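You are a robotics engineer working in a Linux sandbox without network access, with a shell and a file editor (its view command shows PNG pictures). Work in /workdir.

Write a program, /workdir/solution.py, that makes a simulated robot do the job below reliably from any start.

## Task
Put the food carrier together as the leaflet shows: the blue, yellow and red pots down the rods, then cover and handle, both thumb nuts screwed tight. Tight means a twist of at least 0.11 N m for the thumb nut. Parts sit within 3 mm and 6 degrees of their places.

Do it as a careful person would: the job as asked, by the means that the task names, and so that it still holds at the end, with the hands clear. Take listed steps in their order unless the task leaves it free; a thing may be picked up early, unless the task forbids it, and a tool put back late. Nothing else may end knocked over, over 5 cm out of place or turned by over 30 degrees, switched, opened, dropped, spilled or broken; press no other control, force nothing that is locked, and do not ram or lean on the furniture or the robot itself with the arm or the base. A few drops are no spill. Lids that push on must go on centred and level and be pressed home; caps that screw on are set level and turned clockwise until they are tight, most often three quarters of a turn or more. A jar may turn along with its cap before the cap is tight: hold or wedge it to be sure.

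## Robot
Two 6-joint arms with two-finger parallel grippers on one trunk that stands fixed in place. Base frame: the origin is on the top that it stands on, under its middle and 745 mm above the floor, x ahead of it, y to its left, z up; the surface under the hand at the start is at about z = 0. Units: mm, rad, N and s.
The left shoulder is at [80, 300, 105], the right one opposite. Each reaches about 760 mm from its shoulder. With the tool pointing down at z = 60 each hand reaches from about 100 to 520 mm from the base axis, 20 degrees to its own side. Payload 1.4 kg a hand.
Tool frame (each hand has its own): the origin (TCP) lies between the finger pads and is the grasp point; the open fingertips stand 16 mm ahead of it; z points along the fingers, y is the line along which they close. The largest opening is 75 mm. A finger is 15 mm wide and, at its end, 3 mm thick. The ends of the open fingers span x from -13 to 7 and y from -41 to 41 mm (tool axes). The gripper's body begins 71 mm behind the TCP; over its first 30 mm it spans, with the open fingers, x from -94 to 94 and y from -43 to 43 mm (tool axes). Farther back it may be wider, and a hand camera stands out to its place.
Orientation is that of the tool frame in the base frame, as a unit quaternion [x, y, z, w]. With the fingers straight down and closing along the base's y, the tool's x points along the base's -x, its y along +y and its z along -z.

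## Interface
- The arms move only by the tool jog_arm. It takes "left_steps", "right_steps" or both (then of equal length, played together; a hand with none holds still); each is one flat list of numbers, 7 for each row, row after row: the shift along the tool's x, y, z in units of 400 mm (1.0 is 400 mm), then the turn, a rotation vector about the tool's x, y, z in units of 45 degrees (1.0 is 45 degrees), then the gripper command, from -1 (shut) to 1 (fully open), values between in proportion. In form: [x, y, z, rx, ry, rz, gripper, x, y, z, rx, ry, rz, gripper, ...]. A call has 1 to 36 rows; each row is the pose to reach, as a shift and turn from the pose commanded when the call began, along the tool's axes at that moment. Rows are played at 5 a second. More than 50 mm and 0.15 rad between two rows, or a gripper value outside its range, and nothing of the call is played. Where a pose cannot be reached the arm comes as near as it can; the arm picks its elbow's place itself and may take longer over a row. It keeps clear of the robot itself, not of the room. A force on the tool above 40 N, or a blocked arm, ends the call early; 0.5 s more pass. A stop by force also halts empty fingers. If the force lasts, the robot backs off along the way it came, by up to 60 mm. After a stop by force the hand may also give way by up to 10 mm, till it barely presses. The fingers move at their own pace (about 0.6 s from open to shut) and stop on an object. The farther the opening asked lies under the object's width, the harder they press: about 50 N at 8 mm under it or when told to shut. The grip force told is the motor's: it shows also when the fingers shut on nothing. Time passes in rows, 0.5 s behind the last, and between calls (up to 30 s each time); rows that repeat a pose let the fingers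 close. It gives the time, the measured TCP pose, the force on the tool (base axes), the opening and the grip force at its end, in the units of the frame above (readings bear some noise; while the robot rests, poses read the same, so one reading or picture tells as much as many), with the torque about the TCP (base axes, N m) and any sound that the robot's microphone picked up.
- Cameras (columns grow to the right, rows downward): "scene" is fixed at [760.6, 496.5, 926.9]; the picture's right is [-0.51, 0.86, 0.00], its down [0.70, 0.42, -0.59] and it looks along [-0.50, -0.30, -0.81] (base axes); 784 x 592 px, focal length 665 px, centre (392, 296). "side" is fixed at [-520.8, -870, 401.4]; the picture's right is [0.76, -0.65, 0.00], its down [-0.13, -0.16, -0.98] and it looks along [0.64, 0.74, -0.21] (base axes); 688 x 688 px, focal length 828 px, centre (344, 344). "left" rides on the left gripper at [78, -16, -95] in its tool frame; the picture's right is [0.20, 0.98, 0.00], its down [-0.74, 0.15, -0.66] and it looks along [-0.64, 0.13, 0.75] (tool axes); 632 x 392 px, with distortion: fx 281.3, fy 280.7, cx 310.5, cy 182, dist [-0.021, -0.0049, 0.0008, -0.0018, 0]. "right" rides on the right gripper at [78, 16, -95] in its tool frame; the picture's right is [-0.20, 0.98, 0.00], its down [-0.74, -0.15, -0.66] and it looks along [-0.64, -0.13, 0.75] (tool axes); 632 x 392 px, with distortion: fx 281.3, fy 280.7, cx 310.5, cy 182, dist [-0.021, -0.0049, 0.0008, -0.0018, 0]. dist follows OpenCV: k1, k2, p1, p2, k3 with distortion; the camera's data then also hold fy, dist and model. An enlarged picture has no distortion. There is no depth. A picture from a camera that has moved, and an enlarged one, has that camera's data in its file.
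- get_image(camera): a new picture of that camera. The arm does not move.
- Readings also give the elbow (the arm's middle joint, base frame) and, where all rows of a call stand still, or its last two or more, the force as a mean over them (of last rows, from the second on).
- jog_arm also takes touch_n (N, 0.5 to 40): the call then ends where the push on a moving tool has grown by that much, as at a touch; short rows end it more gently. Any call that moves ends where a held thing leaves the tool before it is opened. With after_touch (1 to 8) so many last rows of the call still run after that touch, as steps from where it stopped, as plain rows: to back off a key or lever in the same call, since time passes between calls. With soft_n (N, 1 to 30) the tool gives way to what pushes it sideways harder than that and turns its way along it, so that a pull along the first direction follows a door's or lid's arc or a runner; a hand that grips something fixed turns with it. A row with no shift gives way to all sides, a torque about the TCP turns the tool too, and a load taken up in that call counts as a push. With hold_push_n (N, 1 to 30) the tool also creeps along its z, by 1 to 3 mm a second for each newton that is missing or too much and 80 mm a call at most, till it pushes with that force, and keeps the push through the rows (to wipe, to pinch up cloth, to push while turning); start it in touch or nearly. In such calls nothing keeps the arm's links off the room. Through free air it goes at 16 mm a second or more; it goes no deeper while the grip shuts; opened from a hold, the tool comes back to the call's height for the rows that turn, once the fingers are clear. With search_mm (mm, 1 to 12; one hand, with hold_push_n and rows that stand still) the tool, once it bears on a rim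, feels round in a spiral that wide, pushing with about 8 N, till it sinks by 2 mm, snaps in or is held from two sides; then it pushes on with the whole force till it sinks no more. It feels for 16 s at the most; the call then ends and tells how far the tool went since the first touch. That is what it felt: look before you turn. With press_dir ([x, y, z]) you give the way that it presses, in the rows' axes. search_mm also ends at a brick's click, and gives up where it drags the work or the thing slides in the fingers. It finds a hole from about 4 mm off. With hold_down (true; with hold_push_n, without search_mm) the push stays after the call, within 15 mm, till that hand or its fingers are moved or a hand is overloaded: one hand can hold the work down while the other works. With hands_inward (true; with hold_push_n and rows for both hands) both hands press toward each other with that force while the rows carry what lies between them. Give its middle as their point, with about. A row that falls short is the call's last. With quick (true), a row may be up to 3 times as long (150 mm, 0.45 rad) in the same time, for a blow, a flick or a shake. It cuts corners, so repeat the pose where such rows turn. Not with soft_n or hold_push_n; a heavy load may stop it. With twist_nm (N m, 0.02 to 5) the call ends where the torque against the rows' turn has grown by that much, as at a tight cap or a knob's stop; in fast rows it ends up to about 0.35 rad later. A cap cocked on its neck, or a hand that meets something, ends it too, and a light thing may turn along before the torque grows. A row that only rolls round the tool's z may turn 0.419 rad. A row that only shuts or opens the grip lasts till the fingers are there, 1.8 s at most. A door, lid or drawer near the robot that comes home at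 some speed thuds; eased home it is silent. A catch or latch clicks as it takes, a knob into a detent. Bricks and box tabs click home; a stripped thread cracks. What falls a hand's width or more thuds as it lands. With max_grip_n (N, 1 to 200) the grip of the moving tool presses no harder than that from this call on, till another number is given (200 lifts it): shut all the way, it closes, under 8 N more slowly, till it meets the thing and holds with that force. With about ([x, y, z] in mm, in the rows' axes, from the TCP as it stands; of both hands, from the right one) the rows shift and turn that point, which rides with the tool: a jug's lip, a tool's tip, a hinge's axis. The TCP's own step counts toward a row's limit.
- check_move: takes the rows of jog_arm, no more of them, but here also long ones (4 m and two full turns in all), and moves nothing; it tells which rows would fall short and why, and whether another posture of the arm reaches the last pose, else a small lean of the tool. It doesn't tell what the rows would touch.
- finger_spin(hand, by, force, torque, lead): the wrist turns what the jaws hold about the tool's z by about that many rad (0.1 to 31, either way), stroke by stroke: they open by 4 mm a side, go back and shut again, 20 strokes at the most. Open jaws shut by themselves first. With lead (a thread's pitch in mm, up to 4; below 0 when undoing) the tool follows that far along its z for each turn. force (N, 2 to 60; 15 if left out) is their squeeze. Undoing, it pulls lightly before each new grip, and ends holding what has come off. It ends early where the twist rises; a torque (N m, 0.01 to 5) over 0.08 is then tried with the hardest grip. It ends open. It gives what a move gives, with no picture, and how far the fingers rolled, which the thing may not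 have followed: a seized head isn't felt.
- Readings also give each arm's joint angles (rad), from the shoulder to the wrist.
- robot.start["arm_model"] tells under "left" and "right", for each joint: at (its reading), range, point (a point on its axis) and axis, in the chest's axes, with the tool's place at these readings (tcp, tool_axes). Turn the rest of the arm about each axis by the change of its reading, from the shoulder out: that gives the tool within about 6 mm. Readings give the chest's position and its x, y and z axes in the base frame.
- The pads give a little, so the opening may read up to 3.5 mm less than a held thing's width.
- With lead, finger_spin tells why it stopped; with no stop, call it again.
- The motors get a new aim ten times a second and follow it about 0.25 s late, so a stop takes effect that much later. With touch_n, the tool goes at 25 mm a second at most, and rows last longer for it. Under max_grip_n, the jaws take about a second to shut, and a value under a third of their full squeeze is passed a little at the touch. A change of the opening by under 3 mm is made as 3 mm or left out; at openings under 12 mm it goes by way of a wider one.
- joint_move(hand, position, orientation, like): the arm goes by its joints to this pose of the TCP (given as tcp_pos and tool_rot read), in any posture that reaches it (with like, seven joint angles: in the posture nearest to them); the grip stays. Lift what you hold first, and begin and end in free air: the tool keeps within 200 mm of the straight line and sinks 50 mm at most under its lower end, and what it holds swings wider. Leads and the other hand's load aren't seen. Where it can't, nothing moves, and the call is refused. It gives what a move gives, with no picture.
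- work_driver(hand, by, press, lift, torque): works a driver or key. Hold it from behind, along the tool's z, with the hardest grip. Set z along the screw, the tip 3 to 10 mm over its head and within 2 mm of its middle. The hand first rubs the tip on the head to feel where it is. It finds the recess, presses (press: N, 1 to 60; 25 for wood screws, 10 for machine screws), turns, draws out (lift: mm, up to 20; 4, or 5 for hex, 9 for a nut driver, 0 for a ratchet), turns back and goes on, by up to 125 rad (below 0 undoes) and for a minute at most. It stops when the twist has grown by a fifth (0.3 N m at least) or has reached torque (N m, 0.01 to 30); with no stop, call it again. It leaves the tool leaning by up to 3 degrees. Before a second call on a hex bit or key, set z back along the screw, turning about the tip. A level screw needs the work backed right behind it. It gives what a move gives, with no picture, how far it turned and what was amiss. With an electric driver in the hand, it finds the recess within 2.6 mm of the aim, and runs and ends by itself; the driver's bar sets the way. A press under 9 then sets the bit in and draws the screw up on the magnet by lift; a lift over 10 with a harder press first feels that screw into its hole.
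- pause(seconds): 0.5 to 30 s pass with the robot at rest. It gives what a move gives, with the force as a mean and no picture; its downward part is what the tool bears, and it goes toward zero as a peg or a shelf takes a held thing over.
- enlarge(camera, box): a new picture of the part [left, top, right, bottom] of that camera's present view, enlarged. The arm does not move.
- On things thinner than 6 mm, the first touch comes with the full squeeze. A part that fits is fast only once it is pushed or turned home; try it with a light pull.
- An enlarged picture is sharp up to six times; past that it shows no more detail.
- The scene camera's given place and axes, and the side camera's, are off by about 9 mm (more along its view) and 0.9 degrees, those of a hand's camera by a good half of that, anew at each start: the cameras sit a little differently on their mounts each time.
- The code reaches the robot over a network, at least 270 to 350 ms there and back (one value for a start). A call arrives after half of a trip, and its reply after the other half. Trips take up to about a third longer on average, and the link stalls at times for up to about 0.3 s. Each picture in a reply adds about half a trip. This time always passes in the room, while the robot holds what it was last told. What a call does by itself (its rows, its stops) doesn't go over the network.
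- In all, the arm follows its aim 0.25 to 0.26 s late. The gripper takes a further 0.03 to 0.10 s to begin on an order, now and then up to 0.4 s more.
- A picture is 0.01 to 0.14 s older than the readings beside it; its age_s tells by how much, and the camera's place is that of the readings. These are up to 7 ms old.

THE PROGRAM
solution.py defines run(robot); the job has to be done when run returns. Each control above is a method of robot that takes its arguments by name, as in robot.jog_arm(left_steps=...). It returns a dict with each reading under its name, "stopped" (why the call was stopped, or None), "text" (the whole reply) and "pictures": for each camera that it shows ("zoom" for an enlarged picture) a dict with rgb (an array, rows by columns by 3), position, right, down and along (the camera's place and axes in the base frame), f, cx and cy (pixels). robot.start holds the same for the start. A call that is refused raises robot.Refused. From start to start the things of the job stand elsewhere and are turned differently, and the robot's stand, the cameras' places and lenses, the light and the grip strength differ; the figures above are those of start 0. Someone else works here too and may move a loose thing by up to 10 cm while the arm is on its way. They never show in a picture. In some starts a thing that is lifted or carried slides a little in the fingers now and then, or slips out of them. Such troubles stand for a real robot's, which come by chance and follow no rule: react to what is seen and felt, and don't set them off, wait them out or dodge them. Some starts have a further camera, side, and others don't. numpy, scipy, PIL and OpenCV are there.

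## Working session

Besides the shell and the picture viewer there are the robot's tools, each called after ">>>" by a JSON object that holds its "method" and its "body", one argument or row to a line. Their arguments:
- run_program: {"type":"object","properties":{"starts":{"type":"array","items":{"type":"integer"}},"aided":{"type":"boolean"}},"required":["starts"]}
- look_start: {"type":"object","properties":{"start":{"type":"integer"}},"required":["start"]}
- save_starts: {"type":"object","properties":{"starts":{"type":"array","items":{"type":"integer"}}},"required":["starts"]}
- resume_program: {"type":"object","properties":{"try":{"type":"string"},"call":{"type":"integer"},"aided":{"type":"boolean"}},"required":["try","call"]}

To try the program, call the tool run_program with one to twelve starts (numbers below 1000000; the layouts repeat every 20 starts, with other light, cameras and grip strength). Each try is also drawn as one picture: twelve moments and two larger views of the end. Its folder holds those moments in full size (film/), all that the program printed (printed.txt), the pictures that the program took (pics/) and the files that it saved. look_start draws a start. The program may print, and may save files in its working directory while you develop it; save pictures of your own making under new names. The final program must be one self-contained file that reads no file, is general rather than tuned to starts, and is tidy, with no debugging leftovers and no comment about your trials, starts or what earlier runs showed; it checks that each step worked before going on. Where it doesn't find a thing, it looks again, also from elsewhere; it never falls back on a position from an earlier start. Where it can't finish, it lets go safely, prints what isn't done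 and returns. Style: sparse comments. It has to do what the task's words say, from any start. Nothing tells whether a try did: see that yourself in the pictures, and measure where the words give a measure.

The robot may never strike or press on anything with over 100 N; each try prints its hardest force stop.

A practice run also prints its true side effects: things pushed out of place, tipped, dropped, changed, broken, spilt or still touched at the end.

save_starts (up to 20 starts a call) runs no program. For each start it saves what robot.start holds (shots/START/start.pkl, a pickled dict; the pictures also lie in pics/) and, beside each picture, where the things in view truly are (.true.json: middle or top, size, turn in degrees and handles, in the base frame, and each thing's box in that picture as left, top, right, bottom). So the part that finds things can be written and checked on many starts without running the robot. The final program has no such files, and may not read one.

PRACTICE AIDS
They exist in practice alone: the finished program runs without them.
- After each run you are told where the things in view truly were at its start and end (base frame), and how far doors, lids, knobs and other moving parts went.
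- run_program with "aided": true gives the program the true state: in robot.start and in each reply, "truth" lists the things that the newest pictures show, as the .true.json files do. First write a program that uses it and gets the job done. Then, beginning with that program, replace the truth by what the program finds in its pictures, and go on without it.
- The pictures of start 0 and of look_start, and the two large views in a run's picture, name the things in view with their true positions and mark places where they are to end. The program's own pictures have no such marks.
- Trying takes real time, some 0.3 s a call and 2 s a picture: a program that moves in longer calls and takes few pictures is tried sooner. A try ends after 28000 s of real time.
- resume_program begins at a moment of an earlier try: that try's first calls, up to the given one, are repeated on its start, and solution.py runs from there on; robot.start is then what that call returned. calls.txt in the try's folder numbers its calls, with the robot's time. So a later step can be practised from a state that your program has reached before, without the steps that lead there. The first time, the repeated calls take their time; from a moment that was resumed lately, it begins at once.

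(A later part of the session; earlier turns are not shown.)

```bash
cd /workdir && cat src/d_belief.py src/e_cell.py
```

```text
# -------------------------------------------------------------- estimation

class Belief:
    """One Gaussian over the errors of both arms, of the cameras and of the places of all parts."""

    def __init__(self):
        self.P = np.zeros((0, 0))
        self.members = []

    def enrol(self, member, cov):
        member.slot = slice(len(self.P), len(self.P) + len(cov))
        self.P = block_diag(self.P, cov)
        self.members.append(member)

    def relate(self, node, camera):
        """A node's pose, its derivative as the camera sees it, and its covariance in a picture."""
        (T, J), (C, K) = node.locate(), camera.locate()
        ray = T[:3, 3] - C[:3, 3]
        H = J - carry(ray) @ K
        scatter = spread(0.12, 0.12, 0.004, 0.002) + block_diag(0.004 ** 2 * np.outer(ray, ray), np.zeros((3, 3)))
        return T, H, H @ self.P @ H.T + scatter

    def update(self, node, camera, trace):
        T, H, cov = self.relate(node, camera)
        C = camera.T
        gain = self.P @ H.T @ np.linalg.inv(cov)
        self.P += gain @ (trace.cov - cov) @ gain.T
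        self.P = (self.P + self.P.T) / 2
        step = gain @ drift(trace.T, T)
        wanted = H @ step
        for _ in range(2):
            for member in self.members:
                member.absorb(step[member.slot])
            step = gain @ (wanted - drift(C @ inv(camera.T) @ node.T, T))


def both(T):
    return np.kron(np.eye(2), T[:3, :3])


class Node:
    """A frame whose pose in its parent (None: the base frame) is uncertain."""

    def __init__(self, belief, parent, local, cov):
        self.belief, self.parent, self.local = belief, parent, local
        belief.enrol(self, cov)

    @property
    def T(self):
        return self.parent.T @ self.local if self.parent else self.local

    def anchor(self):
        return self.parent.locate() if self.parent else (np.eye(4), np.zeros((6, len(self.belief.P))))

    def locate(self):
        """The pose and its derivative by the belief's state."""
        A, J = self.anchor()
        T = A @ self.local
        J = carry(T[:3, 3] - A[:3, 3]) @ J
        J[:, self.slot] = both(A)
        return T, J

    def absorb(self, d):
        self.local = nudge(self.local, d)

    def attach(self, parent):
        T, J = self.locate()
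        self.parent = parent
        A, K = self.anchor()
        change = np.eye(len(self.belief.P))
        change[self.slot] = both(A).T @ (J - carry(T[:3, 3] - A[:3, 3]) @ K)
        self.belief.P = change @ self.belief.P @ change.T
        self.local = inv(A) @ T

    def loosen(self, cov):
        R = both(self.anchor()[0])
        self.belief.P[self.slot, self.slot] += R.T @ cov @ R

    def restart(self, parent, local, cov):
        self.parent, self.local = parent, local
        self.belief.P[self.slot] = self.belief.P[:, self.slot] = 0
        self.belief.P[self.slot, self.slot] = cov


class Part(Node):
    """A part with its weight (N) and its place in the frame: a height, and for a nut the rod's end (1 or -1)."""

    def __init__(self, belief, name, shape, weight, seat):
        super().__init__(belief, None, np.eye(4), np.eye(6))
        self.name, self.shape, self.weight, self.seat, self.end = name, shape, weight, seat, 0
        self.known = False


# -------------------------------------------------------------------- arms

AXES = (2, 1, 1, 1, 0, 2)
FRICTION = np.radians([0.22, 0.52, 0.5, 0.65, 0.55, 0.42])
BACKLASH = np.radians([0.15, 0.03, 0.01, 0.03, 0.08, 0.03])
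STIFFNESS = np.array([80, 80, 80, 10, 10, 10]) * 1000.0
OFFSET = np.radians([0.25, 0.3, 0.4, 1.8, 1.3, 1.8])
WANDER = np.radians([0.06, 0.08, 0.06, 0.1, 0.1, 0.1])
FULL_OPENING = 75.0


class Trouble(Exception):
    """A step did not work out."""


class Stopped(Trouble):
    """A move ended early."""


class Arm:
    """An arm and, as a node, its tool. Postures are joint readings without the backlash."""

    def __init__(self, robot, belief, hand):
        self.robot, self.belief, self.hand = robot, belief, hand
        self.seat = pose([60, 300 * SIDE[hand], 0])
        self.base = Node(belief, None, self.seat @ pose(R=ry(-0.015)), spread(6, 3, 0.004, 0.003))
        self.errors = np.r_[0, 0.01, np.zeros(10)]
        belief.enrol(self, np.diag(np.r_[OFFSET, WANDER] ** 2))
        self.command = self.pose_in(robot.start)
        self.reading = inverse(hand, self.command)
        self.side, self.sag, self.friction = np.zeros(6), np.zeros(6), FRICTION
        self.q = self.reading.copy()
        self.opening = self.grip = robot.start[hand + "_finger_gap"]
        self.load = None
        self.lens = Lens(robot.start["pictures"][hand])
        self.mount = inv(self.command) @ self.lens.T
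        slop = both(self.mount) @ spread(3.5, 7, 0.007, 0.007) @ both(self.mount).T
        self.camera = Node(belief, self, self.mount, slop)

    def pose_in(self, reply):
        return pose(reply[self.hand + "_tcp_pos"], Rotation.from_quat(reply[self.hand + "_tool_rot"]).as_matrix())

    def frames(self, q):
        lift = self.base.local @ inv(self.seat)
        return [lift @ T for T in links(self.hand, q + self.errors[:6] + self.errors[6:])]

    def tool(self, q):
        return self.frames(q)[-1]

    def solve(self, T):
        q = inverse(self.hand, self.seat @ inv(self.base.local) @ T)
        return None if q is None else q - self.errors[:6] - self.errors[6:]

    def jacobian(self, q, point):
        frames = self.frames(q)
        axes = np.array([T[:3, k] for T, k in zip(frames, AXES)])
        return np.hstack([np.cross(axes, [point - T[:3, 3] for T in frames[:6]]), axes]).T

    @property
    def T(self):
        return self.tool(self.q)

    def locate(self):
        T, (B, J) = self.T, self.base.locate()
        J = carry(T[:3, 3] - B[:3, 3]) @ J
        J[:, self.slot] = np.tile(self.jacobian(self.q, T[:3, 3]), 2)
        return T, J

    def absorb(self, d):
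        self.errors = self.errors + d

    def follow(self, reading):
        self.side = np.clip(self.side + (reading - self.reading) / BACKLASH, -1, 1)
        self.reading = reading
        q = reading - BACKLASH * self.side
        keep = math.exp(-norm(q - self.q) / 0.6)
        self.q = q
        P, wander = self.belief.P, slice(self.slot.start + 6, self.slot.stop)
        self.errors[6:] *= keep
        P[wander] *= keep
        P[:, wander] *= keep
        P[wander, wander] += np.diag(WANDER ** 2) * (1 - keep * keep)

    def hear(self, reply):
        self.follow(inverse(self.hand, self.pose_in(reply)))
        self.opening = reply[self.hand + "_finger_gap"]
        self.reply = reply

    def droop(self, q):
        """What has to be added to a command for the soft joints to rest at q."""
        if not self.load:
            return self.sag
        centre = at(self.tool(q) @ self.load.local, self.load.shape.balls[:, :3].mean(0))
        return self.sag + self.load.weight * self.jacobian(q, centre)[2] / STIFFNESS

    def lead(self, q):
        """How far each joint trails a moving command; the shoulder trails more the farther the arm reaches."""
        reach = norm((forward(self.hand, q) - self.seat)[:2, 3])
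        return self.friction + [0, 2.2e-5 * (reach - 320), 0, 0, 0, 0]

    def send(self, commands):
        """Plays a row for each commanded posture, and more where they lie too far apart."""
        poses = [self.command]
        for q in commands:
            A, B = poses[-1], forward(self.hand, np.clip(q, JOINT_LOW, JOINT_HIGH))
            n = 1 + int(max(gap(A, B)[0] / 46, gap(A, B)[1] / 0.14))
            poses += [blend(A, B, (k + 1) / n) for k in range(n)]
        for k in range(1, len(poses), 36):
            rows = []
            for T in poses[k:k + 36]:
                step = inv(self.command) @ T
                rows += [*step[:3, 3] / 400, *rotvec(step[:3, :3]) / (math.pi / 4), 2 * self.grip / FULL_OPENING - 1]
            reply = self.robot.jog_arm(**{self.hand + "_steps": [float(x) for x in rows]})
            self.command = T
            if reply["stopped"] or "out of reach" in reply["text"]:
                self.hear(reply)
                self.command = self.pose_in(reply)
                raise Stopped(f"the {self.hand} arm was {reply['stopped'] or 'out of reach'}")
        return reply

    def play(self, path, free=True):
        """Moves through postures, leading each joint by its friction; a free move also teaches sag and friction."""
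        commands, last, sense, side = [], self.q, np.zeros(6), self.side
        for q in path:
            sense = np.clip(sense + (q - last) / 0.002, -1, 1)
            side = np.where(np.abs(sense) > 0.5, np.sign(sense), side)
            commands.append(q + self.droop(q) + self.lead(q) * sense + BACKLASH * side)
            last = q
        reply = self.send(commands + [commands[-1], commands[-1] - 0.7 * self.lead(last) * sense])
        turned_back = np.ptp([self.q] + list(path), axis=0) > np.abs(last - self.q) + 0.01
        self.side = np.where(turned_back, side, self.side)
        self.reading = np.where(turned_back, inverse(self.hand, self.pose_in(reply)), self.reading)
        self.hear(reply)
        if free:
            short = np.clip(last - self.q, -0.02, 0.02) * (np.abs(sense) > 0.9)
            self.sag = np.clip(self.sag + 0.25 * short, -0.04, 0.04)
            self.friction = np.clip(self.friction + 0.12 * short * sense, 0.4 * FRICTION, 2.2 * FRICTION)

    def pace(self, corners, step):
        """Rows along a polyline of postures, at most step (mm) apart, easing in and out."""
        corners = np.array(corners)
        tools = [forward(self.hand, q) for q in corners]
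        lengths = [max(gap(A, B)[0], 330 * gap(A, B)[1], 350 * np.abs(p - q).max(), 1e-6)
                   for A, B, p, q in zip(tools, tools[1:], corners, corners[1:])]
        marks = np.r_[0, np.cumsum(lengths)]
        n = math.ceil(marks[-1] / step) + (2 if marks[-1] > 6 else 1)
        speed = np.minimum(1, np.minimum(np.arange(1, n + 1) / 2, np.arange(n, 0, -1) / 3))
        along = marks[-1] * np.cumsum(speed) / speed.sum()
        return list(np.stack([np.interp(along, marks, column) for column in corners.T], 1))

    def sweep(self, A, B):
        """Postures along the straight line between two tool poses."""
        n = math.ceil(max(gap(A, B)[0] / 12, gap(A, B)[1] / 0.08, 1))
        postures = [self.solve(blend(A, B, (k + 1) / n)) for k in range(n)]
        if min(map(slack, postures)) < 0:
            raise Trouble(f"the {self.hand} arm cannot reach")
        return postures

    def glide(self, T, step=20.0, free=True):
        self.play(self.pace([self.q] + self.sweep(self.T, T), step), free)

    def settle(self, T, within, tries=4):
        for _ in range(tries):
            shift, angle = gap(self.T, T)
            if shift + 60 * angle < within:
                break
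            self.glide(T, 10.0)

        self.grip = opening
        self.hear(self.send([inverse(self.hand, self.command)] * 3))

    def blocks(self, q, opening):
        frames = self.frames(q)
        return ([(frames[-1], planes) for planes in hand_solids(SIDE[self.hand], round(opening))]
                + [(frames[k], planes) for k, planes in LINK_SOLIDS])

    def balls(self, q, opening):
        """Balls (centre, radius) that fill the hand, and those that fill the links."""
        frames, hand = self.frames(q), hand_balls(SIDE[self.hand], round(opening))
        return placed(frames[-1], hand), np.array([(*at(frames[k], p), r) for k, p, r in LINK_BALLS])


def placed(T, balls):
    return np.c_[at(T, balls[:, :3]), balls[:, 3]]


# ---------------------------------------------------- seeing and travelling

DOWN = np.diag([-1.0, 1.0, -1.0])
TRUNK = np.array([[0, 0, 900, 60.0], [60, 300, 170, 60], [60, -300, 170, 60]])
GOOD = 0.6


def tool_axes(heading, pitch, lean=0.0):
    """Fingers down, then pitched toward a heading and leant about it."""
    return rz(heading) @ rx(lean) @ ry(-pitch) @ DOWN


def post_distance(balls, posts):
    out = np.hypot(*(balls[:, None, :2] - posts[:, :2]).T).T - posts[:, 3]
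    above = balls[:, 2:3] - posts[:, 2]
    distance = np.where((out > 0) & (above > 0), np.hypot(out, above), np.maximum(out, above))
    return (distance - balls[:, 3:]).min()


class Cell:
    """The robot, the parts and what is believed about them."""

    def __init__(self, robot):
        self.robot, self.belief = robot, Belief()
        self.random = np.random.default_rng(0)
        self.arms = {hand: Arm(robot, self.belief, hand) for hand in SIDE}
        self.lens = Lens(robot.start["pictures"]["scene"])
        slop = both(self.lens.T) @ spread(5, 9, 0.01, 0.01) @ both(self.lens.T).T
        self.scene = Node(self.belief, None, self.lens.T, slop)
        self.frame = Part(self.belief, "frame", FRAME, 0.0, 0.0)
        self.pots = [Part(self.belief, name + " pot", POT, 2.5, 6.0 + 40 * k)
                     for k, name in enumerate(("blue", "yellow", "red"))]
        self.cover = Part(self.belief, "cover", COVER, 1.5, 123.6)
        self.handle = Part(self.belief, "handle", HANDLE, 1.0, 137.4)
        self.nuts = [Part(self.belief, which + " thumb nut", NUT, 0.4, 147.0) for which in ("first", "second")]
        self.parts = [self.frame, *self.pots, self.cover, self.handle, *self.nuts]
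        self.stack = [self.frame]
        self.far_edge = math.inf

    def other(self, arm):
        return self.arms[OTHER[arm.hand]]

    def eye(self, arm):
        """The camera node and lens of an arm, or of the scene camera for None."""
        camera, lens = (arm.camera, arm.lens) if arm else (self.scene, self.lens)
        lens.T = camera.T
        return camera, lens

    def picture(self, arm, points=None):
        """A view, enlarged around the points if any are given; None if they are out of sight."""
        lens = self.eye(arm)[1]
        low, high = np.zeros(2), lens.size.astype(float)
        if points is not None:
            uv, depth = lens.project(points)
            uv = np.clip(uv[depth > 20], 0, lens.size)
            if not len(uv) or np.ptp(uv, axis=0).min() < 4:
                return None
            half = lens.size * np.clip(((np.ptp(uv, axis=0) + 12) / lens.size).max(), 1 / 6, 1) / 2
            middle = np.clip((uv.min(0) + uv.max(0)) / 2, half, lens.size - half)
            low, high = middle - half, middle + half
        box = [int(round(x)) for x in (*low, *high)]
        pic = self.robot.enlarge(camera=arm.hand if arm else "scene", box=box)["pictures"]["zoom"]
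        if arm:
            arm.follow(inverse(arm.hand, camera_pose(pic) @ inv(arm.mount)))
        return View(pic)

    def screens(self, but=(), arms=None):
        """The solids of the arms and of all parts but some."""
        blocks = [b for p in self.parts if p.known and p not in but for b in p.shape.blocks(p.T)]
        return blocks + [b for a in (self.arms.values() if arms is None else arms) for b in a.blocks(a.q, a.opening)]

    def aim(self, view, arm, but):
        camera = self.eye(arm)[0]
        view.T, view.blocks = camera.T, self.screens(but)
        view.blocks = [(T, planes) for T, planes in view.blocks
                       if (planes[:, :3] @ at(inv(T), view.T[:3, 3]) + planes[:, 3]).max() > 0]
        return camera

    def sight(self, view, arm, part, slop=None):
        """Fits a part in a view and takes that in; slop is how far it may have moved. Returns a good trace or None."""
        if view is None:
            return None
        camera = self.aim(view, arm, [part])
        T, _, cov = self.belief.relate(part, camera)
        trace = lock(view, part.shape, T, cov)
        if trace.share < 0.25 and not (part is self.frame and len(self.stack) > 1 and trace.weight.sum() > 15):
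            return None
        if slop is not None and trace.share > 0.4 and (trace.quality() < 0.68 or trace.surprise > 4):
            moved = lock(view, part.shape, T, cov + slop)
            if moved.quality() > max(0.66, trace.quality() + (0.04 if trace.surprise < 4 else -0.01)):
                (self.frame if part.parent is self.frame else part).loosen(slop)
                trace = moved
        if trace.quality() < GOOD or trace.surprise > 6:
            return None
        self.belief.update(part, camera, trace)
        return trace

    def outline(self, parts, margin):
        X = np.vstack([at(p.T, p.shape.rows[::3, :3]) for p in parts])
        return np.vstack([X + margin * d for d in np.vstack([np.eye(3), -np.eye(3)])])

    def look(self, arm, parts, slop=None, margin=8.0):
        """Takes one picture of some parts and returns those that were seen in it."""
        doubt = max(math.sqrt(np.trace(self.belief.relate(p, self.eye(arm)[0])[2][:3, :3])) for p in parts)
        view = self.picture(arm, self.outline(parts, margin + 1.5 * doubt))
        return [p for p in parts if self.sight(view, arm, p, slop)]

    def look_at_fingers(self, arm):
        """Finds where the hand's camera sits, from the fingertips in its picture."""
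        shape = fingertip_shape(arm.opening)
        view = self.picture(arm, at(arm.T, brick((-15, 15), (-58, 58), (-26, 34))))
        view.T = arm.camera.T
        T, _, cov = self.belief.relate(arm, arm.camera)
        trace = lock(view, shape, T, cov)
        if trace.quality() > 0.68 and trace.surprise < 5:
            self.belief.update(arm, arm.camera, trace)
            return True
        return False

    def posts(self, but=()):
        rows = [TRUNK]
        for part in self.parts:
            if part.known and part not in but and not isinstance(part.parent, Arm):
                posts = part.shape.posts
                rows.append(np.c_[at(part.T, posts[:, :3]), posts[:, 3]])
        return np.vstack(rows)

    def gauge(self, arm, opening, load=None, but=(), beside=None, floor=TRAY):
        """A function of posture: the room (mm) around an arm and its load, given as (shape, pose in the tool).
        beside lists the postures of the other arm that count."""
        posts, other = self.posts(but), self.other(arm)
        neighbours = [b for q in ([other.q] if beside is None else beside) for b in other.balls(q, other.opening)]
        if other.load and beside is None:
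            neighbours.append(placed(other.load.T, other.load.shape.balls))
        neighbours = np.vstack(neighbours + [[[0, 0, 1e4, 10]]])
        neighbours = neighbours[(neighbours[:, 3] > 9) | (np.arange(len(neighbours)) % 8 == 0)]

        def room(q):
            hand, limbs = arm.balls(q, opening)
            if load:
                hand = np.vstack([hand, placed(arm.tool(q) @ load[1], load[0].balls)])
            every = np.vstack([hand, limbs])
            x, z, r = every[:, 0], every[:, 2], every[:, 3]
            apart = (cdist(every[:, :3], neighbours[:, :3]) - r[:, None] - neighbours[:, 3]).min()
            folded = (cdist(hand[:, :3], limbs[:7, :3]) - hand[:, 3:] - limbs[:7, 3]).min()
            return min(post_distance(hand, posts), post_distance(limbs, posts[len(TRUNK):]) if len(posts) > 3 else 99,
                       (z - r - np.where(r > 15, TRAY_RIM, floor)).min(), (self.far_edge + 0.45 * z - x - r).min(), apart - 10, folded - 10)
        return room

    def travel(self, arm, goal):
        """Takes an arm and its load to a posture along a free path."""
        load = (arm.load.shape, arm.load.local) if arm.load else None
        room, start = self.gauge(arm, arm.opening, load), arm.q
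        at_start, at_goal = room(start), room(goal)

        def free(corners, wanted):
            rows = np.array(arm.pace(corners, 12.0))
            need = np.minimum(wanted, np.minimum(at_start - 1 + 100 * np.abs(rows - start).max(1),
                                                 at_goal - 1 + 100 * np.abs(rows - goal).max(1)))
            return all(room(rows[k]) > need[k] for k in self.random.permutation(len(rows)))

        def detour(share, size):
            lift = size * abs(self.random.normal()) * np.array([0, -1, 0, 0.5, 0, 0])
            q = start + share * (goal - start) + lift + 0.4 * size * self.random.normal(size=6)
            return np.clip(q, JOINT_LOW + 0.06, np.minimum(JOINT_HIGH - 0.06, [9, 9, 2.25, 9, 9, 9]))

        ways = [[start, detour(self.random.uniform(0, 0.4), s), detour(self.random.uniform(0.6, 1), s), goal]
                for s in np.linspace(0.05, 0.7, 400)]
        ways.sort(key=lambda way: (np.abs(np.diff(way, axis=0)) @ [3, 3, 3, 1.5, 1.5, 1]).sum())
        for wanted in (30.0, 15.0):
            for way in [[start, goal]] + ways:
                if free(way, wanted):
                    return arm.play(arm.pace(way, 28.0))
        raise Trouble(f"no free path for the {arm.hand} arm")

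    def park(self, arm):
        rest = np.array([0.25 * SIDE[arm.hand], -0.5, 1.75, 1.2, 0.0, 0.0])
        if np.abs(arm.q - rest).max() > 0.1:
            self.travel(arm, rest)

    def vantage(self, arm, points, distance, elevation, blocks, beside=None, worth=None):
        """A posture from which the arm's camera has a clear view of the points, or None."""
        target = np.mean(points, 0)
        room = self.gauge(arm, arm.opening, beside=beside)
        ahead = math.atan2(*(target - arm.seat[:3, 3])[1::-1])
        best, found = (-math.inf, None), 0
        for _ in range(1500):
            heading, steep = ahead + self.random.uniform(-1.4, 1.4), elevation + 0.25 * self.random.normal()
            far = distance * self.random.uniform(0.9, 1.4)
            R = rz(heading) @ ry(steep + math.pi / 2) @ rz(math.pi / 2 + self.random.uniform(-0.5, 0.5))
            C = pose(target - far * R[:, 2], R @ rx(-self.random.uniform(0.15, 0.3)))
            q = arm.solve(C @ inv(arm.camera.local))
            if slack(q) < 0.12 or q[2] > 2.25 or room(q) < 30:
                continue
            arm.lens.T = C
            seen = arm.lens.shows(points, 15) & ~hidden(points, C[:3, 3], blocks + arm.blocks(q, arm.opening)[:4])
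            score = (4 * seen.mean() - abs(steep - elevation) - far / distance - 0.15 * np.abs(q - arm.q).sum()
                     + (worth(C) if worth else 0))
            best, found = max(best, (score, q), key=lambda b: b[0]), found + 1
            if found >= 80:
                break
        return best[1]
```

```bash
cd /workdir && cat src/f_find.py src/g_job.py; cat tmp/hooks.py; cat build.sh
```

```text
# ----------------------------------------------------------- finding things

TABLE = (120, -750), (600, 750)
NUDGED = spread(8, 0.3, 0.002, 0.08)
SLID = spread(3, 3, 0.06, 0.06)
TOUCHED = spread(0.6, 0.3, 0.005, 0.008)


def name_of(trace):
    """What a fitted outline is, going by its colours; None if they don't agree with its shape."""
    if trace.shape is POT:
        eye = at(inv(trace.T), trace.view.T[:3, 3])
        wall = np.array(drum(0, 60.3, 16, 25, 72))
        r, g, b = colour(trace, wall[wall[:, :2] @ unit(eye[:2]) > 48])
        return "blue pot" if b > 0.72 * r else "yellow pot" if g > 0.69 * r else "red pot"
    if trace.shape is COVER:
        return "cover" if colour(trace, drum(0, 12.2, 19, 24)).sum() < 0.6 * colour(trace, drum(0, 35, 9.5, 9.5)).sum() else None
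    if trace.shape is NUT:
        top, side = colour(trace, drum(0, 8, 16.3, 16.3)), colour(trace, drum(0, 13.2, 9, 12, 24))
        return "thumb nut" if top[2] < 0.82 * top[0] and min(top[2] / top[0], side[2] / side[0]) < 0.38 else None
    return "frame" if trace.shape is FRAME else "handle"


def standing(part, T, doubt=60.0):
    """Starts a part's estimate afresh: upright on the table or a tray, within doubt of T."""
    part.restart(None, T, spread(doubt, 0.3 if part.shape is FRAME else 2.0, 0.002, 0 if part.shape is NUT else 0.3))


def discover(cell, arm):
    """Searches one camera's picture for the parts whose places are not known."""
    missing = [p for p in cell.parts if not p.known]
    view = cell.picture(arm)
    camera, finds = cell.aim(view, arm, ()), []
    for probe in {p.shape: p for p in missing}.values():
        for T in candidates(view, probe.shape, 0.0 if probe.shape is FRAME else TRAY, *TABLE, 8):
            standing(probe, T)
            trace = fit(view, probe.shape, T, T, cell.belief.relate(probe, camera)[2], 4.0)
            if trace.quality() > GOOD and trace.share > 0.45 and name_of(trace):
                finds.append((trace.quality(), probe.shape, pose([*trace.T[:2, 3], T[2, 3]], rz(yaw_of(trace.T)))))
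    before = view.T
    for _, shape, T in sorted(finds, key=lambda find: -find[0]):
        wanted = [p for p in missing if not p.known and p.shape is shape]
        seen = camera.T @ inv(before) @ T
        if not wanted or post_distance(placed(seen, shape.posts[:, [0, 1, 2, 2]] * [1, 1, 0, 0]), cell.posts()) < 0:
            continue
        ray = seen[:3, 3] - camera.T[:3, 3]
        T = pose(seen[:3, 3] + ray * (T[2, 3] - seen[2, 3]) / ray[2], rz(yaw_of(seen)))
        standing(wanted[0], T)
        close = cell.picture(arm, cell.outline(wanted[:1], 12))
        if close is None:
            continue
        cell.aim(close, arm, ())
        trace = fit(close, shape, T, T, cell.belief.relate(wanted[0], camera)[2], 5.0)
        name = name_of(trace) if trace.quality() > 0.66 else None
        for part in [p for p in wanted if name and p.name.endswith(name)][:1]:
            standing(part, T)
            cell.belief.update(part, camera, trace)
            part.known = True
    reach = [p.T[0, 3] + p.shape.posts[0, 3] for p in cell.parts if p.known]
    cell.far_edge = max(reach + [0 if cell.far_edge == math.inf else cell.far_edge - 30]) + 30 if reach else math.inf


def survey(cell, wanted):
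    """Looks for missing parts with the scene camera and, while a wanted one is missing, with the hands."""
    free = [arm for arm in cell.arms.values() if not arm.load]
    for arm in free:
        cell.park(arm)
    discover(cell, None)
    for y in (120, 450, -200, 300, 600, -50, -400):
        if all(p.known for p in wanted):
            return
        arm = min(free, key=lambda a: abs(a.seat[1, 3] - y))
        q = cell.vantage(arm, np.array(brick((260, 460), (y - 80, y + 80), (20,))), 340, 1.0, [])
        if q is not None:
            cell.travel(arm, q)
            discover(cell, arm)
            cell.park(arm)
    if not all(p.known for p in wanted):
        raise Trouble("cannot find the " + ", ".join(p.name for p in wanted if not p.known))


def inspect(cell, arm, part):
    """Looks at a loose part from close by, searching for it anew if it has gone."""
    for _ in range(3):
        if not part.known:
            survey(cell, [part])
        points = at(part.T, part.shape.rows[::6, :3])
        points = points[points[:, 2] > part.T[2, 3] + part.shape.plane - 3]
        q = cell.vantage(arm, points, 330 if part.shape is FRAME else 230, 0.9, cell.screens([part], [cell.other(arm)]))
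        if q is None:
            break
        cell.travel(arm, q)
        cell.look_at_fingers(arm)
        if cell.look(arm, [part], NUDGED):
            return
        part.known = False
        discover(cell, arm)
    raise Trouble(f"cannot get a close look at the {part.name}")


# ------------------------------------------------------- taking and placing

# For each kind of part: finger opening to take it, width when held, height of the mouths of its holes.
OPENING = {POT: 26.0, COVER: 46.0, HANDLE: 40.0, NUT: 44.0}
WIDTH = {POT: 4.3, COVER: 22.8, HANDLE: 16.6, NUT: 24.3}
MOUTH = {POT: 27.3, COVER: 6.1, HANDLE: 0.0, NUT: 0.0}
HOVER = ROD_TOP + 18


def degrees(*span):
    return np.radians(np.arange(*span))


def holding(point, R, depth):
    """The tool pose with axes R whose pads meet at a point that lies depth ahead of the TCP."""
    return pose(np.array(point) - depth * R[:, 2], R)


def nut_grasp(heading, pitch):
    return holding([0, 0, 11], tool_axes(heading, pitch), 16 - (9 - 8 * math.sin(pitch)) / math.cos(pitch))


def grasps(shape):
    """Tool poses in a part's frame, each with a measure of how much it is liked."""
    if shape is POT:
        return [(holding(rz(spot) @ [59, 0, 31], tool_axes(spot + turn_by, pitch), 8),
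                 -0.25 * abs(math.cos(spot)) - 0.3 * abs(pitch - 0.4))
                for spot in np.r_[degrees(50, 131, 10), degrees(230, 311, 10)]
                for turn_by in (math.pi / 2, -math.pi / 2) for pitch in degrees(10, 46, 5)]
    if shape is COVER:
        return [(holding([0, 0, 23], tool_axes(heading, pitch), 7), -0.3 * pitch)
                for heading in degrees(0, 360, 10) for pitch in degrees(10, 41, 5)]
    if shape is NUT:
        return [(nut_grasp(heading, pitch), -0.2 * pitch)
                for heading in degrees(0, 360, 15) for pitch in degrees(15, 46, 5)]
    return [(holding([0, 0, 45.2], tool_axes(heading, pitch, lean), 3), -0.3 * math.hypot(pitch - 0.2, lean))
            for heading in (0, math.pi) for pitch in degrees(-10, 41, 5) for lean in degrees(-40, 41, 5)]


def backed(T, distance):
    return T @ pose([0, 0, -distance])


def on_rods(cell, part, z, spin):
    return cell.frame.T @ pose([part.end * PITCH, 0, z], rz(spin))


def ways_on(cell, part):
    """The ways down the rods, each as poses of the part from the top to its seat."""
    return [[on_rods(cell, part, z, spin) for z in np.linspace(HOVER, part.seat, 4)]
            for spin in degrees(0, 360, 15 if part.end else 180)]


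def ways_down(cell, part):
    """The ways of setting a part down on a free spot of the table that both hands reach."""
    posts = cell.posts([part])
    spots = [np.array([x, y, 0.0]) for x in (220, 250, 280) for y in (-20, 10, 40, 70, 200)]
    spot = max(spots, key=lambda p: min(post_distance(np.r_[p, 0][None], posts), 110) - 0.1 * norm(p - [250, 0, 0]))
    return [[pose(spot + z * UP, rz(spin)) for z in (50, 0)] for spin in degrees(0, 360, 15)]


def rating(arm, poses, room):
    """How comfortably an arm passes through some tool poses."""
    postures = []
    for T in poses:
        postures.append(arm.solve(T))
        if slack(postures[-1]) < 0.07 or postures[-1][2] > 2.35:
            return -math.inf
    clear = min(map(room, postures))
    return min(*map(slack, postures), 0.3) + 0.04 * min(clear - 10, 0) if clear > 1 else -math.inf


def way_chooser(cell, arm, part, ways):
    """A function of the grasp: the rating of the best of the ways, and that way."""
    room, rated = cell.gauge(arm, WIDTH[part.shape] + 11, but=[part], beside=[], floor=-2), {}

    def rate(way, G):
        key = tuple((way[0] @ G).round(2).flat)
        if key not in rated:
            rated[key] = rating(arm, [T @ G for T in way], room)
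        return rated[key], way
    return lambda G: max((rate(way, G) for way in ways), key=lambda option: option[0])


def choose_grasp(cell, part, arms, ways):
    """The arm and grasp that serve best for taking a part and for placing it by one of the ways; None if none do."""
    best, T = (-math.inf, None), part.T
    for arm in arms:
        room = cell.gauge(arm, OPENING[part.shape], but=[part], beside=[], floor=T[2, 3] - 2)
        choose_way = way_chooser(cell, arm, part, ways)
        for G, liking in grasps(part.shape):
            score = liking + rating(arm, (shifted(T @ G, 60 * UP), backed(T @ G, 60), T @ G), room)
            if score + 0.3 > best[0]:
                best = max(best, (score + choose_way(G)[0], (arm, G)), key=lambda option: option[0])
    return best[1]


def holds(arm, part):
    return abs(arm.opening - WIDTH[part.shape]) < 2.8


def take(cell, arm, part, G):
    """Grasps and lifts a part."""
    arm.set_grip(OPENING[part.shape])
    planned = part.T
    cell.travel(arm, arm.solve(backed(planned @ G, 60)))
    for distance in (25, 0, None):
        if not cell.look(arm, [part], NUDGED) or gap(part.T, planned)[0] > 15:
            raise Trouble("it is no longer where it was")
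        if distance is not None:
            arm.glide(backed(part.T @ G, distance), 12.0)
    arm.settle(part.T @ G, 2.0)
    arm.set_grip(0.0)
    if not holds(arm, part):
        raise Trouble("the fingers did not close on it")
    part.attach(arm)
    part.loosen(SLID)
    arm.load = part
    arm.glide(shifted(arm.T, 30 * UP), 10.0)
    if not holds(arm, part) or not cell.look(arm, [part], SLID):
        raise Trouble("it did not come up with the hand")


def release(cell, arm, parent, rise):
    part, arm.load = arm.load, None
    part.attach(parent)
    arm.set_grip(WIDTH[part.shape] + 11)
    part.loosen(SLID)
    arm.glide(shifted(arm.T, rise * UP), 15.0)


def set_down(cell, arm):
    """Stands the held part on the table."""
    part = arm.load
    score, (above, below) = way_chooser(cell, arm, part, ways_down(cell, part))(inv(part.local))
    if score == -math.inf:
        raise Trouble(f"there is nowhere to put the {part.name}")
    cell.travel(arm, arm.solve(above @ inv(part.local)))
    arm.glide(shifted(below, 10 * UP) @ inv(part.local), 10.0)
    arm.glide(shifted(below, -2.5 * UP) @ inv(part.local), 3.0, free=False)
    release(cell, arm, None, 50)
    standing(part, below, 6.0)


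def fetch(cell, part, arms):
    """Picks a part up so that it can go on the rods; one that lies badly for that is first set down elsewhere."""
    for _ in range(2):
        if not part.known:
            survey(cell, [part])
        ways = functools.partial(ways_on, cell, part)
        choice = choose_grasp(cell, part, arms, ways())
        direct = bool(choice)
        if not direct:
            ways = functools.partial(ways_down, cell, part)
            choice = choose_grasp(cell, part, cell.arms.values(), ways())
        if choice:
            cell.park(cell.other(choice[0]))
            inspect(cell, choice[0], part)
            choice = choose_grasp(cell, part, choice[:1], ways())
        if not choice:
            break
        take(cell, choice[0], part, choice[1])
        if direct:
            return
        set_down(cell, choice[0])
    raise Trouble("there is no way to hold it")


# ------------------------------------------------------------- down the rods

def misfit(cell, part):
    """How far the worst of a part's holes is off its rod, and the heights of the holes over the rods' tips."""
    holes = [[x, 0, MOUTH[part.shape]] for x in ((0,) if part.end else (PITCH, -PITCH))]
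    x, y, z = at(inv(cell.frame.T) @ part.T, holes).T
    return np.hypot(np.abs(x) - PITCH, y).max(), z - ROD_TOP


def post_watcher(cell, arm, part, postures):
    """Brings the other hand's camera to where it sees the rods' tips past the working arm; returns that arm or None."""
    watcher = cell.other(arm)
    points = [p for k in ((part.end,) if part.end else (1, -1))
              for p in drum(k * PITCH, 5, ROD_TOP - 6, ROD_TOP + 1, 4) + drum(k * PITCH, 14, ROD_TOP + 9, ROD_TOP + 18, 6)]
    blocks = cell.screens([part], []) + arm.blocks(postures[-1], arm.opening)
    blocks += part.shape.blocks(arm.tool(postures[-1]) @ part.local)
    q = cell.vantage(watcher, at(cell.frame.T, points), 240, 0.6, blocks, postures)
    if q is None:
        return None
    cell.travel(watcher, q)
    return watcher


def watch(cell, eyes, part):
    """Measures a part and the carrier with several cameras."""
    rods = at(cell.frame.T, brick((-95, 95), (-25, 25), (ROD_TOP - 45, ROD_TOP + 10)))
    points = np.vstack([rods, cell.outline([part], 8), cell.outline(cell.stack[3:][-1:] or [part], 4)])
    others = [p for p in dict.fromkeys([*cell.stack[:-3:-1], cell.frame]) if p is not part]
    seen = set()
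    for eye in eyes:
        view = cell.picture(eye, points)
        if cell.sight(view, eye, part, SLID if isinstance(part.parent, Arm) else None):
            seen.add(part)
        seen |= {p for p in others if cell.sight(view, eye, p, NUDGED if p is others[0] else None)}
    if part not in seen or len(seen) < 2:
        raise Trouble("it or the carrier is out of sight")


def thread(cell, arm, part):
    """Lowers the held part down the rods onto its seat."""
    score, way = way_chooser(cell, arm, part, ways_on(cell, part))(inv(part.local))
    if score == -math.inf:
        set_down(cell, arm)
        raise Trouble("it cannot go on as it is held")
    spin, level = yaw_of(inv(cell.frame.T) @ way[0]), ROD_TOP - MOUTH[part.shape]

    def place(z):
        return on_rods(cell, part, z, spin) @ inv(part.local)

    cell.travel(arm, arm.solve(place(HOVER)))
    watcher = post_watcher(cell, arm, part, [arm.solve(place(z)) for z in (part.seat, HOVER, level + 5)])
    eyes = [arm, None] + ([watcher] if watcher else [])
    watch(cell, eyes, part)
    for attempt in range(6):
        for height in (14, 8, 4.5, 3.5, 3.5, 3.5, 3.5, 3.5):
            arm.glide(place(level + height), 6.0)
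            watch(cell, eyes, part)
            off, over = misfit(cell, part)
            if off < (0.55 if part.end else 0.8) and over.max() < 6:
                break
        arm.glide(place(level - 5), 3.0, free=False)
        for touched in (cell.frame, part):
            touched.loosen(TOUCHED)
        watch(cell, eyes, part)
        off, over = misfit(cell, part)
        if off < 1.8 and over.max() < -2.2:
            break
    else:
        raise Trouble("it does not go over the rods")
    if level - part.seat > 20:
        arm.glide(place(part.seat + 8), 10.0, free=False)
    arm.glide(place(part.seat - 2), 3.0, free=False)
    cell.frame.loosen(4 * TOUCHED)
    release(cell, arm, cell.frame, HOVER - part.seat)
    watch(cell, eyes, part)
    if not part.end:
        cell.stack.append(part)


def recover(cell):
    reply = cell.robot.pause(seconds=1.0)
    for arm in cell.arms.values():
        arm.hear(reply)
        if arm.load and not holds(arm, arm.load):
            arm.load.known, arm.load = False, None
        if not arm.load:
            arm.set_grip(min(arm.opening + 11, FULL_OPENING))


def mount(cell, part, arms):
    for _ in range(6):
        try:
            if not any(arm.load for arm in arms):
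                fetch(cell, part, arms)
            return thread(cell, part.parent, part)
        except Trouble as trouble:
            print(f"{part.name}: {trouble}")
            recover(cell)
    raise Trouble(f"the {part.name} is not in its place")


# ------------------------------------------------------------ the thumb nuts

GAPE = 35.0


def swing(cell, arm, nut, pitch):
    """The widest clockwise run of headings over which the open fingers can go round a nut."""
    room, centre = cell.gauge(arm, GAPE, but=[nut], beside=[]), at(cell.frame.T, [nut.end * PITCH, 0, 141])
    headings = math.atan2(*(centre - arm.seat[:3, 3])[1::-1]) + degrees(90, -91, -5)
    tools = [pose(centre) @ nut_grasp(heading, pitch) for heading in headings]
    runs, count = ndimage.label([rating(arm, [T, shifted(T, 7 * UP), backed(T, 30)], room) > -math.inf for T in tools])
    return max([headings[runs == k + 1] for k in range(count)] + [[]], key=len)


class Screwer:
    """The hand that is best placed for a nut, at work on it."""

    def __init__(self, cell, nut):
        self.cell, self.nut = cell, nut
        options = [(arm, pitch, swing(cell, arm, nut, pitch)) for arm in cell.arms.values() for pitch in degrees(15, 51, 5)]
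        self.arm, self.pitch, self.swing = max(options, key=lambda option: min(len(option[2]), 26) - 8 * option[1])
        if len(self.swing) < 3:
            raise Trouble(f"there is no room to turn the {nut.name}")
        self.heading, self.gripping, self.idle = self.swing[0], False, []

    def centre(self):
        return at(self.cell.frame.T, [self.nut.end * PITCH, 0, self.nut.local[2, 3]])

    def tool(self, heading, rise=0.0):
        return pose(self.centre() + rise * UP) @ nut_grasp(heading, self.pitch)

    def arc(self, heading, rise, step):
        arm = self.arm
        headings = np.linspace(self.heading, heading, 2 + int(abs(heading - self.heading) / 0.08))[1:]
        postures = [arm.solve(self.tool(h, rise)) for h in headings]
        if min(map(slack, postures)) < 0:
            raise Trouble("the nut is out of reach")
        try:
            arm.play(arm.pace([arm.q] + postures, step), not self.gripping)
        finally:
            self.heading = heading + wrap(math.atan2(-arm.T[0, 1], arm.T[1, 1]) - heading)

    def look(self, eye):
        cell = self.cell
        view = cell.picture(eye, cell.outline([self.nut, cell.handle], 8))
        seen = [cell.sight(view, eye, self.nut, NUDGED), cell.sight(view, eye, cell.handle), cell.sight(view, eye, cell.cover)]
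        return bool(seen[0])

    def height(self):
        """How far the nut stands above the handle's foot."""
        foot = at(self.cell.handle.T, [[PITCH, 0, 4], [-PITCH, 0, 4]])
        return self.nut.T[2, 3] - min(foot, key=lambda p: norm(p - self.nut.T[:3, 3]))[2]

    def come(self):
        """Brings the open fingers round the nut."""
        self.heading = self.swing[0]
        self.cell.park(self.cell.other(self.arm))
        self.arm.set_grip(GAPE)
        self.cell.travel(self.arm, self.arm.solve(backed(self.tool(self.heading), 28)))
        self.look(self.arm)
        self.arm.glide(backed(self.tool(self.heading), 8), 8.0)

    def grip(self):
        if not self.look(self.arm):
            raise Trouble(f"the {self.nut.name} is out of sight")
        self.arm.settle(self.tool(self.heading), 1.8)
        self.arm.set_grip(0.0)
        if not holds(self.arm, self.nut):
            raise Trouble(f"the fingers missed the {self.nut.name}")
        self.gripping = True

    def let_go(self):
        self.arm.set_grip(GAPE)
        self.gripping = False
        for touched in (self.cell.frame, self.cell.handle):
            touched.loosen(TOUCHED)

    def leave(self):
        self.let_go()
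        self.arm.glide(backed(self.arm.T, 28), 10.0)

    def regrip(self):
        self.let_go()
        self.arc(self.swing[0], 0.0, 36.0)
        self.grip()

    def twist(self):
        """The torque against clockwise turning, about the nut's axis."""
        reply, hand = self.arm.reply, self.arm.hand
        lever = (self.arm.T[:3, 3] - self.centre()) / 1000
        return reply[hand + "_torque"][2] + np.cross(lever, reply[hand + "_wrist_force"])[2]

    def turn(self, heading, step, press=1.2):
        before = self.heading
        self.arc(heading, -press, step)
        self.nut.local = shifted(self.nut.local, (self.heading - before) / (2 * math.pi) * UP)
        self.nut.loosen(spread(0, 0.1, 0, 0))

    def run_down(self, clear):
        """Turns the nut down until it stands that far above the handle."""
        for _ in range(90):
            left = (self.height() - clear) * 2 * math.pi
            if left < 0.3:
                return
            self.turn(max(self.swing[-1], self.heading - left), 30.0)
            self.idle.append(self.twist())
            self.regrip()
        raise Trouble(f"the {self.nut.name} does not go down")


def stack_up(cell):
    arms = list(cell.arms.values())
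    for arm in arms:
        arm.play(arm.pace([arm.q, arm.q + [0, -0.25, 0, 0.1, 0, 0]], 20.0))
    survey(cell, cell.parts)
    inspect(cell, arms[0], cell.frame)
    for part in (*cell.pots, cell.cover, cell.handle):
        mount(cell, part, arms)
    for nut, end in zip(cell.nuts, (1, -1)):
        nut.end = end
        mount(cell, nut, arms)
        nut.restart(cell.frame, pose([end * PITCH, 0, nut.local[2, 3]]), spread(0.15, 0.3, 0.003, 0))


def run(robot):
    cell = Cell(robot)
    stack_up(cell)


# ======== dev hooks
import pickle, time, traceback
np.set_printoptions(precision=2, suppress=True, linewidth=200)
LOG = []; T0 = time.time(); STATE = {}
def say(*a):
    with open("log.txt", "a") as f: print("%5.0f" % STATE.get("t", 0), *a, file=f)
def desc(T): return "(%.1f %.1f %.1f yaw %.1f tilt %.1f)" % (*T[:3, 3], math.degrees(yaw_of(T)), math.degrees(tilt_of(T)))
def overlay(trace, tag):
    v = trace.view; im = (255*(v.rgb/255.)**0.75).astype("uint8").copy()
    if len(trace.P):
        for p, m in zip(v.project(at(trace.T, trace.P))[0], trace.match):
            cv2.circle(im, tuple(int(x) for x in np.clip(p, -999, 2000)*16), 18, (0,255,0) if m > .5 else (255,0,255), -1, cv2.LINE_AA, 4)
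    n = STATE["n"] = STATE.get("n", -1) + 1
    cv2.putText(im, f"{n} {tag}", (4, 16), 0, 0.55, (255, 255, 0), 1); cv2.imwrite(f"o{n:03d}.jpg", im[:, :, ::-1]); return n
_lock, _sight, _update, _hear, _play, _name = lock, Cell.sight, Belief.update, Arm.hear, Arm.play, name_of
def lock(*a):
    t = _lock(*a); STATE["last"] = t; return t
def sight(self, view, arm, part, slop=None):
    STATE["last"] = None; r = _sight(self, view, arm, part, slop)
    if r is None:
        t = STATE["last"]; say("  miss", part.name, arm.hand if arm else "scene", *(() if t is None else ("#%d q %.2f s %.1f share %.2f" % (overlay(t, "MISS " + part.name), t.quality(), t.surprise, t.share),)))
    return r
def update(self, node, camera, trace):
    before = node.T; C = camera.T; _update(self, node, camera, trace); name = getattr(node, "name", "fingers"); who = camera.parent.hand if camera.parent else "scene"
    say("  see", name, who, "#%d q %.2f s %.1f sh %.2f" % (overlay(trace, name + " " + who), trace.quality(), trace.surprise, trace.share), "d", drift(trace.T, before)[:3], "%.1f" % math.degrees(gap(trace.T, before)[1]), desc(node.T))
def hear(self, reply):
    _hear(self, reply); STATE["t"] = reply["time_s"]
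    if reply["stopped"] or "reach" in reply["text"]: say("!!", reply["stopped"], "| gap", self.opening, "F", reply[self.hand + "_wrist_force"], "M", reply[self.hand + "_torque"], "|", " / ".join(l for l in reply["text"].split("\n") if not l.startswith(("left_", "right_", "chest", "time_s"))))
def play(self, path, free=True, **k):
    q0, r0, c0 = self.q.copy(), self.reading.copy(), inverse(self.hand, self.command); STATE["sent"] = []
    _play(self, path, free, **k)
    LOG.append(dict(hand=self.hand, q0=q0, r0=r0, c0=c0, path=np.array(path), sent=np.array(STATE["sent"]), reading=self.reading.copy(), q=self.q.copy(), free=free, load=self.load and (self.load.name, self.load.local.copy()), F=self.reply[self.hand + "_wrist_force"], M=self.reply[self.hand + "_torque"]))
    if len(LOG) % 10 == 0: pickle.dump(LOG, open("moves.pkl", "wb"))
    if STATE.get("verbose"): say("   move", self.hand, len(path), "err", self.T[:3,3] - self.tool(path[-1])[:3,3], "dq", np.degrees(self.q - path[-1]), "sag", np.degrees(self.sag), "F", np.array(self.reply[self.hand + "_wrist_force"]), self.opening)
def name_of(trace):
    r = _name(trace)
    if trace.view.f[0] > 900 or trace.view.size[0] < 700:
        if trace.shape is POT:
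            eye = at(inv(trace.T), trace.view.T[:3, 3]); wall = np.array(drum(0, 60.3, 16, 25, 72)); c = colour(trace, wall[wall[:, :2] @ unit(eye[:2]) > 48]); say("  colour", r, c/c[0], c[0])
    return r
Cell.sight, Belief.update, Arm.hear, Arm.play = sight, update, hear, play
def snap(cell, arm, tag, points=None):
    v = cell.picture(arm, points)
    if v is not None:
        t = Trace(v, NUT, pose([0, 0, -9000])); say("  snap", tag, overlay(t, tag))

class Counting:
    def __init__(self, robot): self._r = robot; self.start = robot.start; self.Refused = robot.Refused; STATE.setdefault("calls", 0)
    def __getattr__(self, name):
        f = getattr(self._r, name)
        def call(**k):
            STATE["calls"] += 1; r = f(**k); STATE["t"] = r.get("time_s", STATE.get("t", 0)); STATE["reply"] = r
            extra = [l for l in r.get("text", "").split("\n") if "sound" in l or "heard" in l]
            if extra: say("SOUND", extra)
            return r
        return call
SHAPES = dict(POT=POT, COVER=COVER, HANDLE=HANDLE, FRAME=FRAME, NUT=NUT)
class Pk(pickle.Pickler):
    def persistent_id(self, o):
        if isinstance(o, Counting): return "robot"
        if isinstance(o, Shape): return next((k for k, v in SHAPES.items() if v is o), None)
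        if isinstance(o, type) and o.__name__ in ("Cell", "Arm", "Belief", "Node", "Part", "Lens", "Screwer"): return "class " + o.__name__
def checkpoint(cell, tag):
    for a in cell.arms.values():
        for k in ("reply", "pending"):
            if hasattr(a, k): setattr(a, k, {x: y for x, y in getattr(a, k).items() if x != "pictures"})
    with open(f"cp_{tag}.pkl", "wb") as f: Pk(f).dump((cell, STATE["calls"]))
    say("CHECKPOINT", tag, "call", STATE["calls"])
def restore(robot, path):
    class Up(pickle.Unpickler):
        def persistent_load(self, k): return robot if k == "robot" else globals()[k[6:]] if k.startswith("class ") else SHAPES[k]
    cell, STATE["calls"] = Up(open(path, "rb")).load()
    r = robot.start
    for a in cell.arms.values():
        g = gap(a.pose_in(r), forward(a.hand, a.reading)); say("restore", a.hand, g)
        if g[0] > 6 or g[1] > 0.04: a.hear(r); a.command = a.pose_in(r)
    return cell

_send, _misfit, _choose, _release, _thread = Arm.send, misfit, choose_grasp, release, thread
def send(self, commands, **k):
    STATE["sent"] = list(commands); g = gap(self.command, forward(self.hand, commands[0]))
    if g[0] > 46 or g[1] > 0.14: say("LONG first row", self.hand, g, "q", self.q, "cmd", inverse(self.hand, self.command), "first", commands[0], "sag", self.sag)
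    return _send(self, commands, **k)
Arm.send = send
def misfit(cell, part):
    r = _misfit(cell, part); say("misfit %.2f" % r[0], r[1]); return r
def choose_grasp(cell, part, arms, ways):
    t = time.process_time(); r = _choose(cell, part, arms, ways)
    say("GRASP", part.name, len(ways[0]), *((r[0].hand, r[1][:3, 3], "pitch %.0f" % math.degrees(math.acos(-r[1][2, 2]))) if r else ("none",)), "%.1fs" % (time.process_time() - t)); return r
def release(cell, arm, parent, rise):
    say("release", arm.load.name, desc(inv(cell.frame.T) @ arm.load.T if parent else arm.load.T)); _release(cell, arm, parent, rise)
def thread(cell, arm, part):
    _thread(cell, arm, part); say("rests", part.name, desc(part.local), "frame", desc(cell.frame.T)); checkpoint(cell, part.name.split()[0]); pickle.dump(LOG, open("moves.pkl", "wb"))
_turn = Screwer.turn
def sturn(self, heading, step, *a, **k):
    h = self.heading; r = _turn(self, heading, step, *a, **k)
    say("turn", self.arm.hand, "%.0f of %.0f" % (math.degrees(h - self.heading), math.degrees(h - heading)), r, "twist %.3f" % self.twist(), "lag %.1f" % math.degrees(self.heading - heading), "height %.2f" % self.height(), "F", np.array(self.arm.reply[self.arm.hand + "_wrist_force"]), "gap", self.arm.opening, "frame", desc(self.cell.frame.T), "handle", desc(self.cell.handle.local), "feet", at(self.cell.handle.local, [[72, 0, 0], [-72, 0, 0]])[:, 2]); return r
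Screwer.turn = sturn
def truth(*names): return [(t["name"], t["centre"], t["yaw"]) for t in STATE["reply"].get("truth", []) if any(n in t["name"] for n in names)]

_recover = recover
def recover(cell):
    say("TROUBLE", traceback.format_exc().strip().split("\n")[-1]); _recover(cell)
#!/bin/sh
# build.sh [extra files]: solution.py = src/*.py + extras
cd /workdir; cat src/*.py "$@" > solution.py; python3 -m py_compile solution.py
```

```bash
cd /workdir && cat tmp/exp.py; ls runs; ls runs/022_start0 | head -30; tail -5 runs/022_start0/calls.txt; awk '{print $0}' runs/023_start2/calls.txt | head -12; nproc; python3 - <<'E'
import re,collections
c=collections.Counter()
for l in open('/workdir/runs/023_start2/calls.txt'):
    m=re.search(r'(jog_arm|enlarge|pause|get_image)',l)
    if m:c[m.group(1)]+=1
print(c)
E
grep -n "CHECKPOINT" runs/023_start2/printed.txt
```

```text
def run(robot):
    robot = Counting(robot)
    cell = restore(robot, "/workdir/runs/023_start2/cp_red.pkl")
    arm = cell.arms["right"]
    for part in (cell.cover, cell.nuts[1]):
        drops = 0
        for k in range(16):
            try:
                if not arm.load: fetch(cell, part, [arm]); home = arm.T; G0 = part.local
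                arm.glide(shifted(home, [[-20, 110, 25], [0, 0, 0]][k % 2]), 28.0 if k < 8 else 40.0)
                cell.look(arm, [part], SLID)
                print(part.name, k, arm.opening, drift(part.local, G0)[:3])
            except Trouble as t:
                print(part.name, k, str(t)[:70]); recover(cell); drops += 1
                if drops > 1: break
        if arm.load:
            arm.glide(shifted(home, -30 * UP), 6.0, False); release(cell, arm, None, 50)
002_start3
003_start1
004_start1
005_start21
005_start22
006_start1
007_start13
007_start36
007_start8
008_start1
009_start1
010_start1
011_start0
012_start0
013_start0
014_start0
015_start0
016_start0
017_start0
018_start0
019_start0
020_start0
021_start0
022_start0
023_start1
023_start2
023_start3
023_start4
024_start2
calls.txt
cp_both.pkl
film
film.png
moves.pkl
o000.jpg
o001.jpg
o002.jpg
o003.jpg
o004.jpg
o005.jpg
o006.jpg
o007.jpg
o008.jpg
o009.jpg
o010.jpg
o011.jpg
o012.jpg
o013.jpg
o014.jpg
o015.jpg
o016.jpg
o017.jpg
o018.jpg
o019.jpg
o020.jpg
o021.jpg
o022.jpg
o023.jpg
o024.jpg
389 660.4 s enlarge
390 667.4 s jog_arm
391 668.9 s jog_arm
392 673.5 s jog_arm
393 673.8 s enlarge
1 2.6 s jog_arm
2 5.3 s jog_arm
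3 8.8 s jog_arm
4 12.3 s jog_arm
5 12.6 s enlarge
6 15.1 s enlarge
7 15.8 s enlarge
8 16.4 s enlarge
9 16.9 s enlarge
10 17.5 s enlarge
11 18.1 s enlarge
12 18.7 s enlarge
2
Counter({'jog_arm': 378, 'enlarge': 291, 'pause': 1})
64:   94 CHECKPOINT blue call 57
173:  186 CHECKPOINT yellow call 115
299:  272 CHECKPOINT red call 169
411:  386 CHECKPOINT cover call 235
498:  461 CHECKPOINT handle call 276
637:  539 CHECKPOINT first call 333
789:  626 CHECKPOINT second call 395
790:  626 CHECKPOINT both call 395
934: 1041 CHECKPOINT down0 call 584
1002: 1333 CHECKPOINT down1 call 670
```

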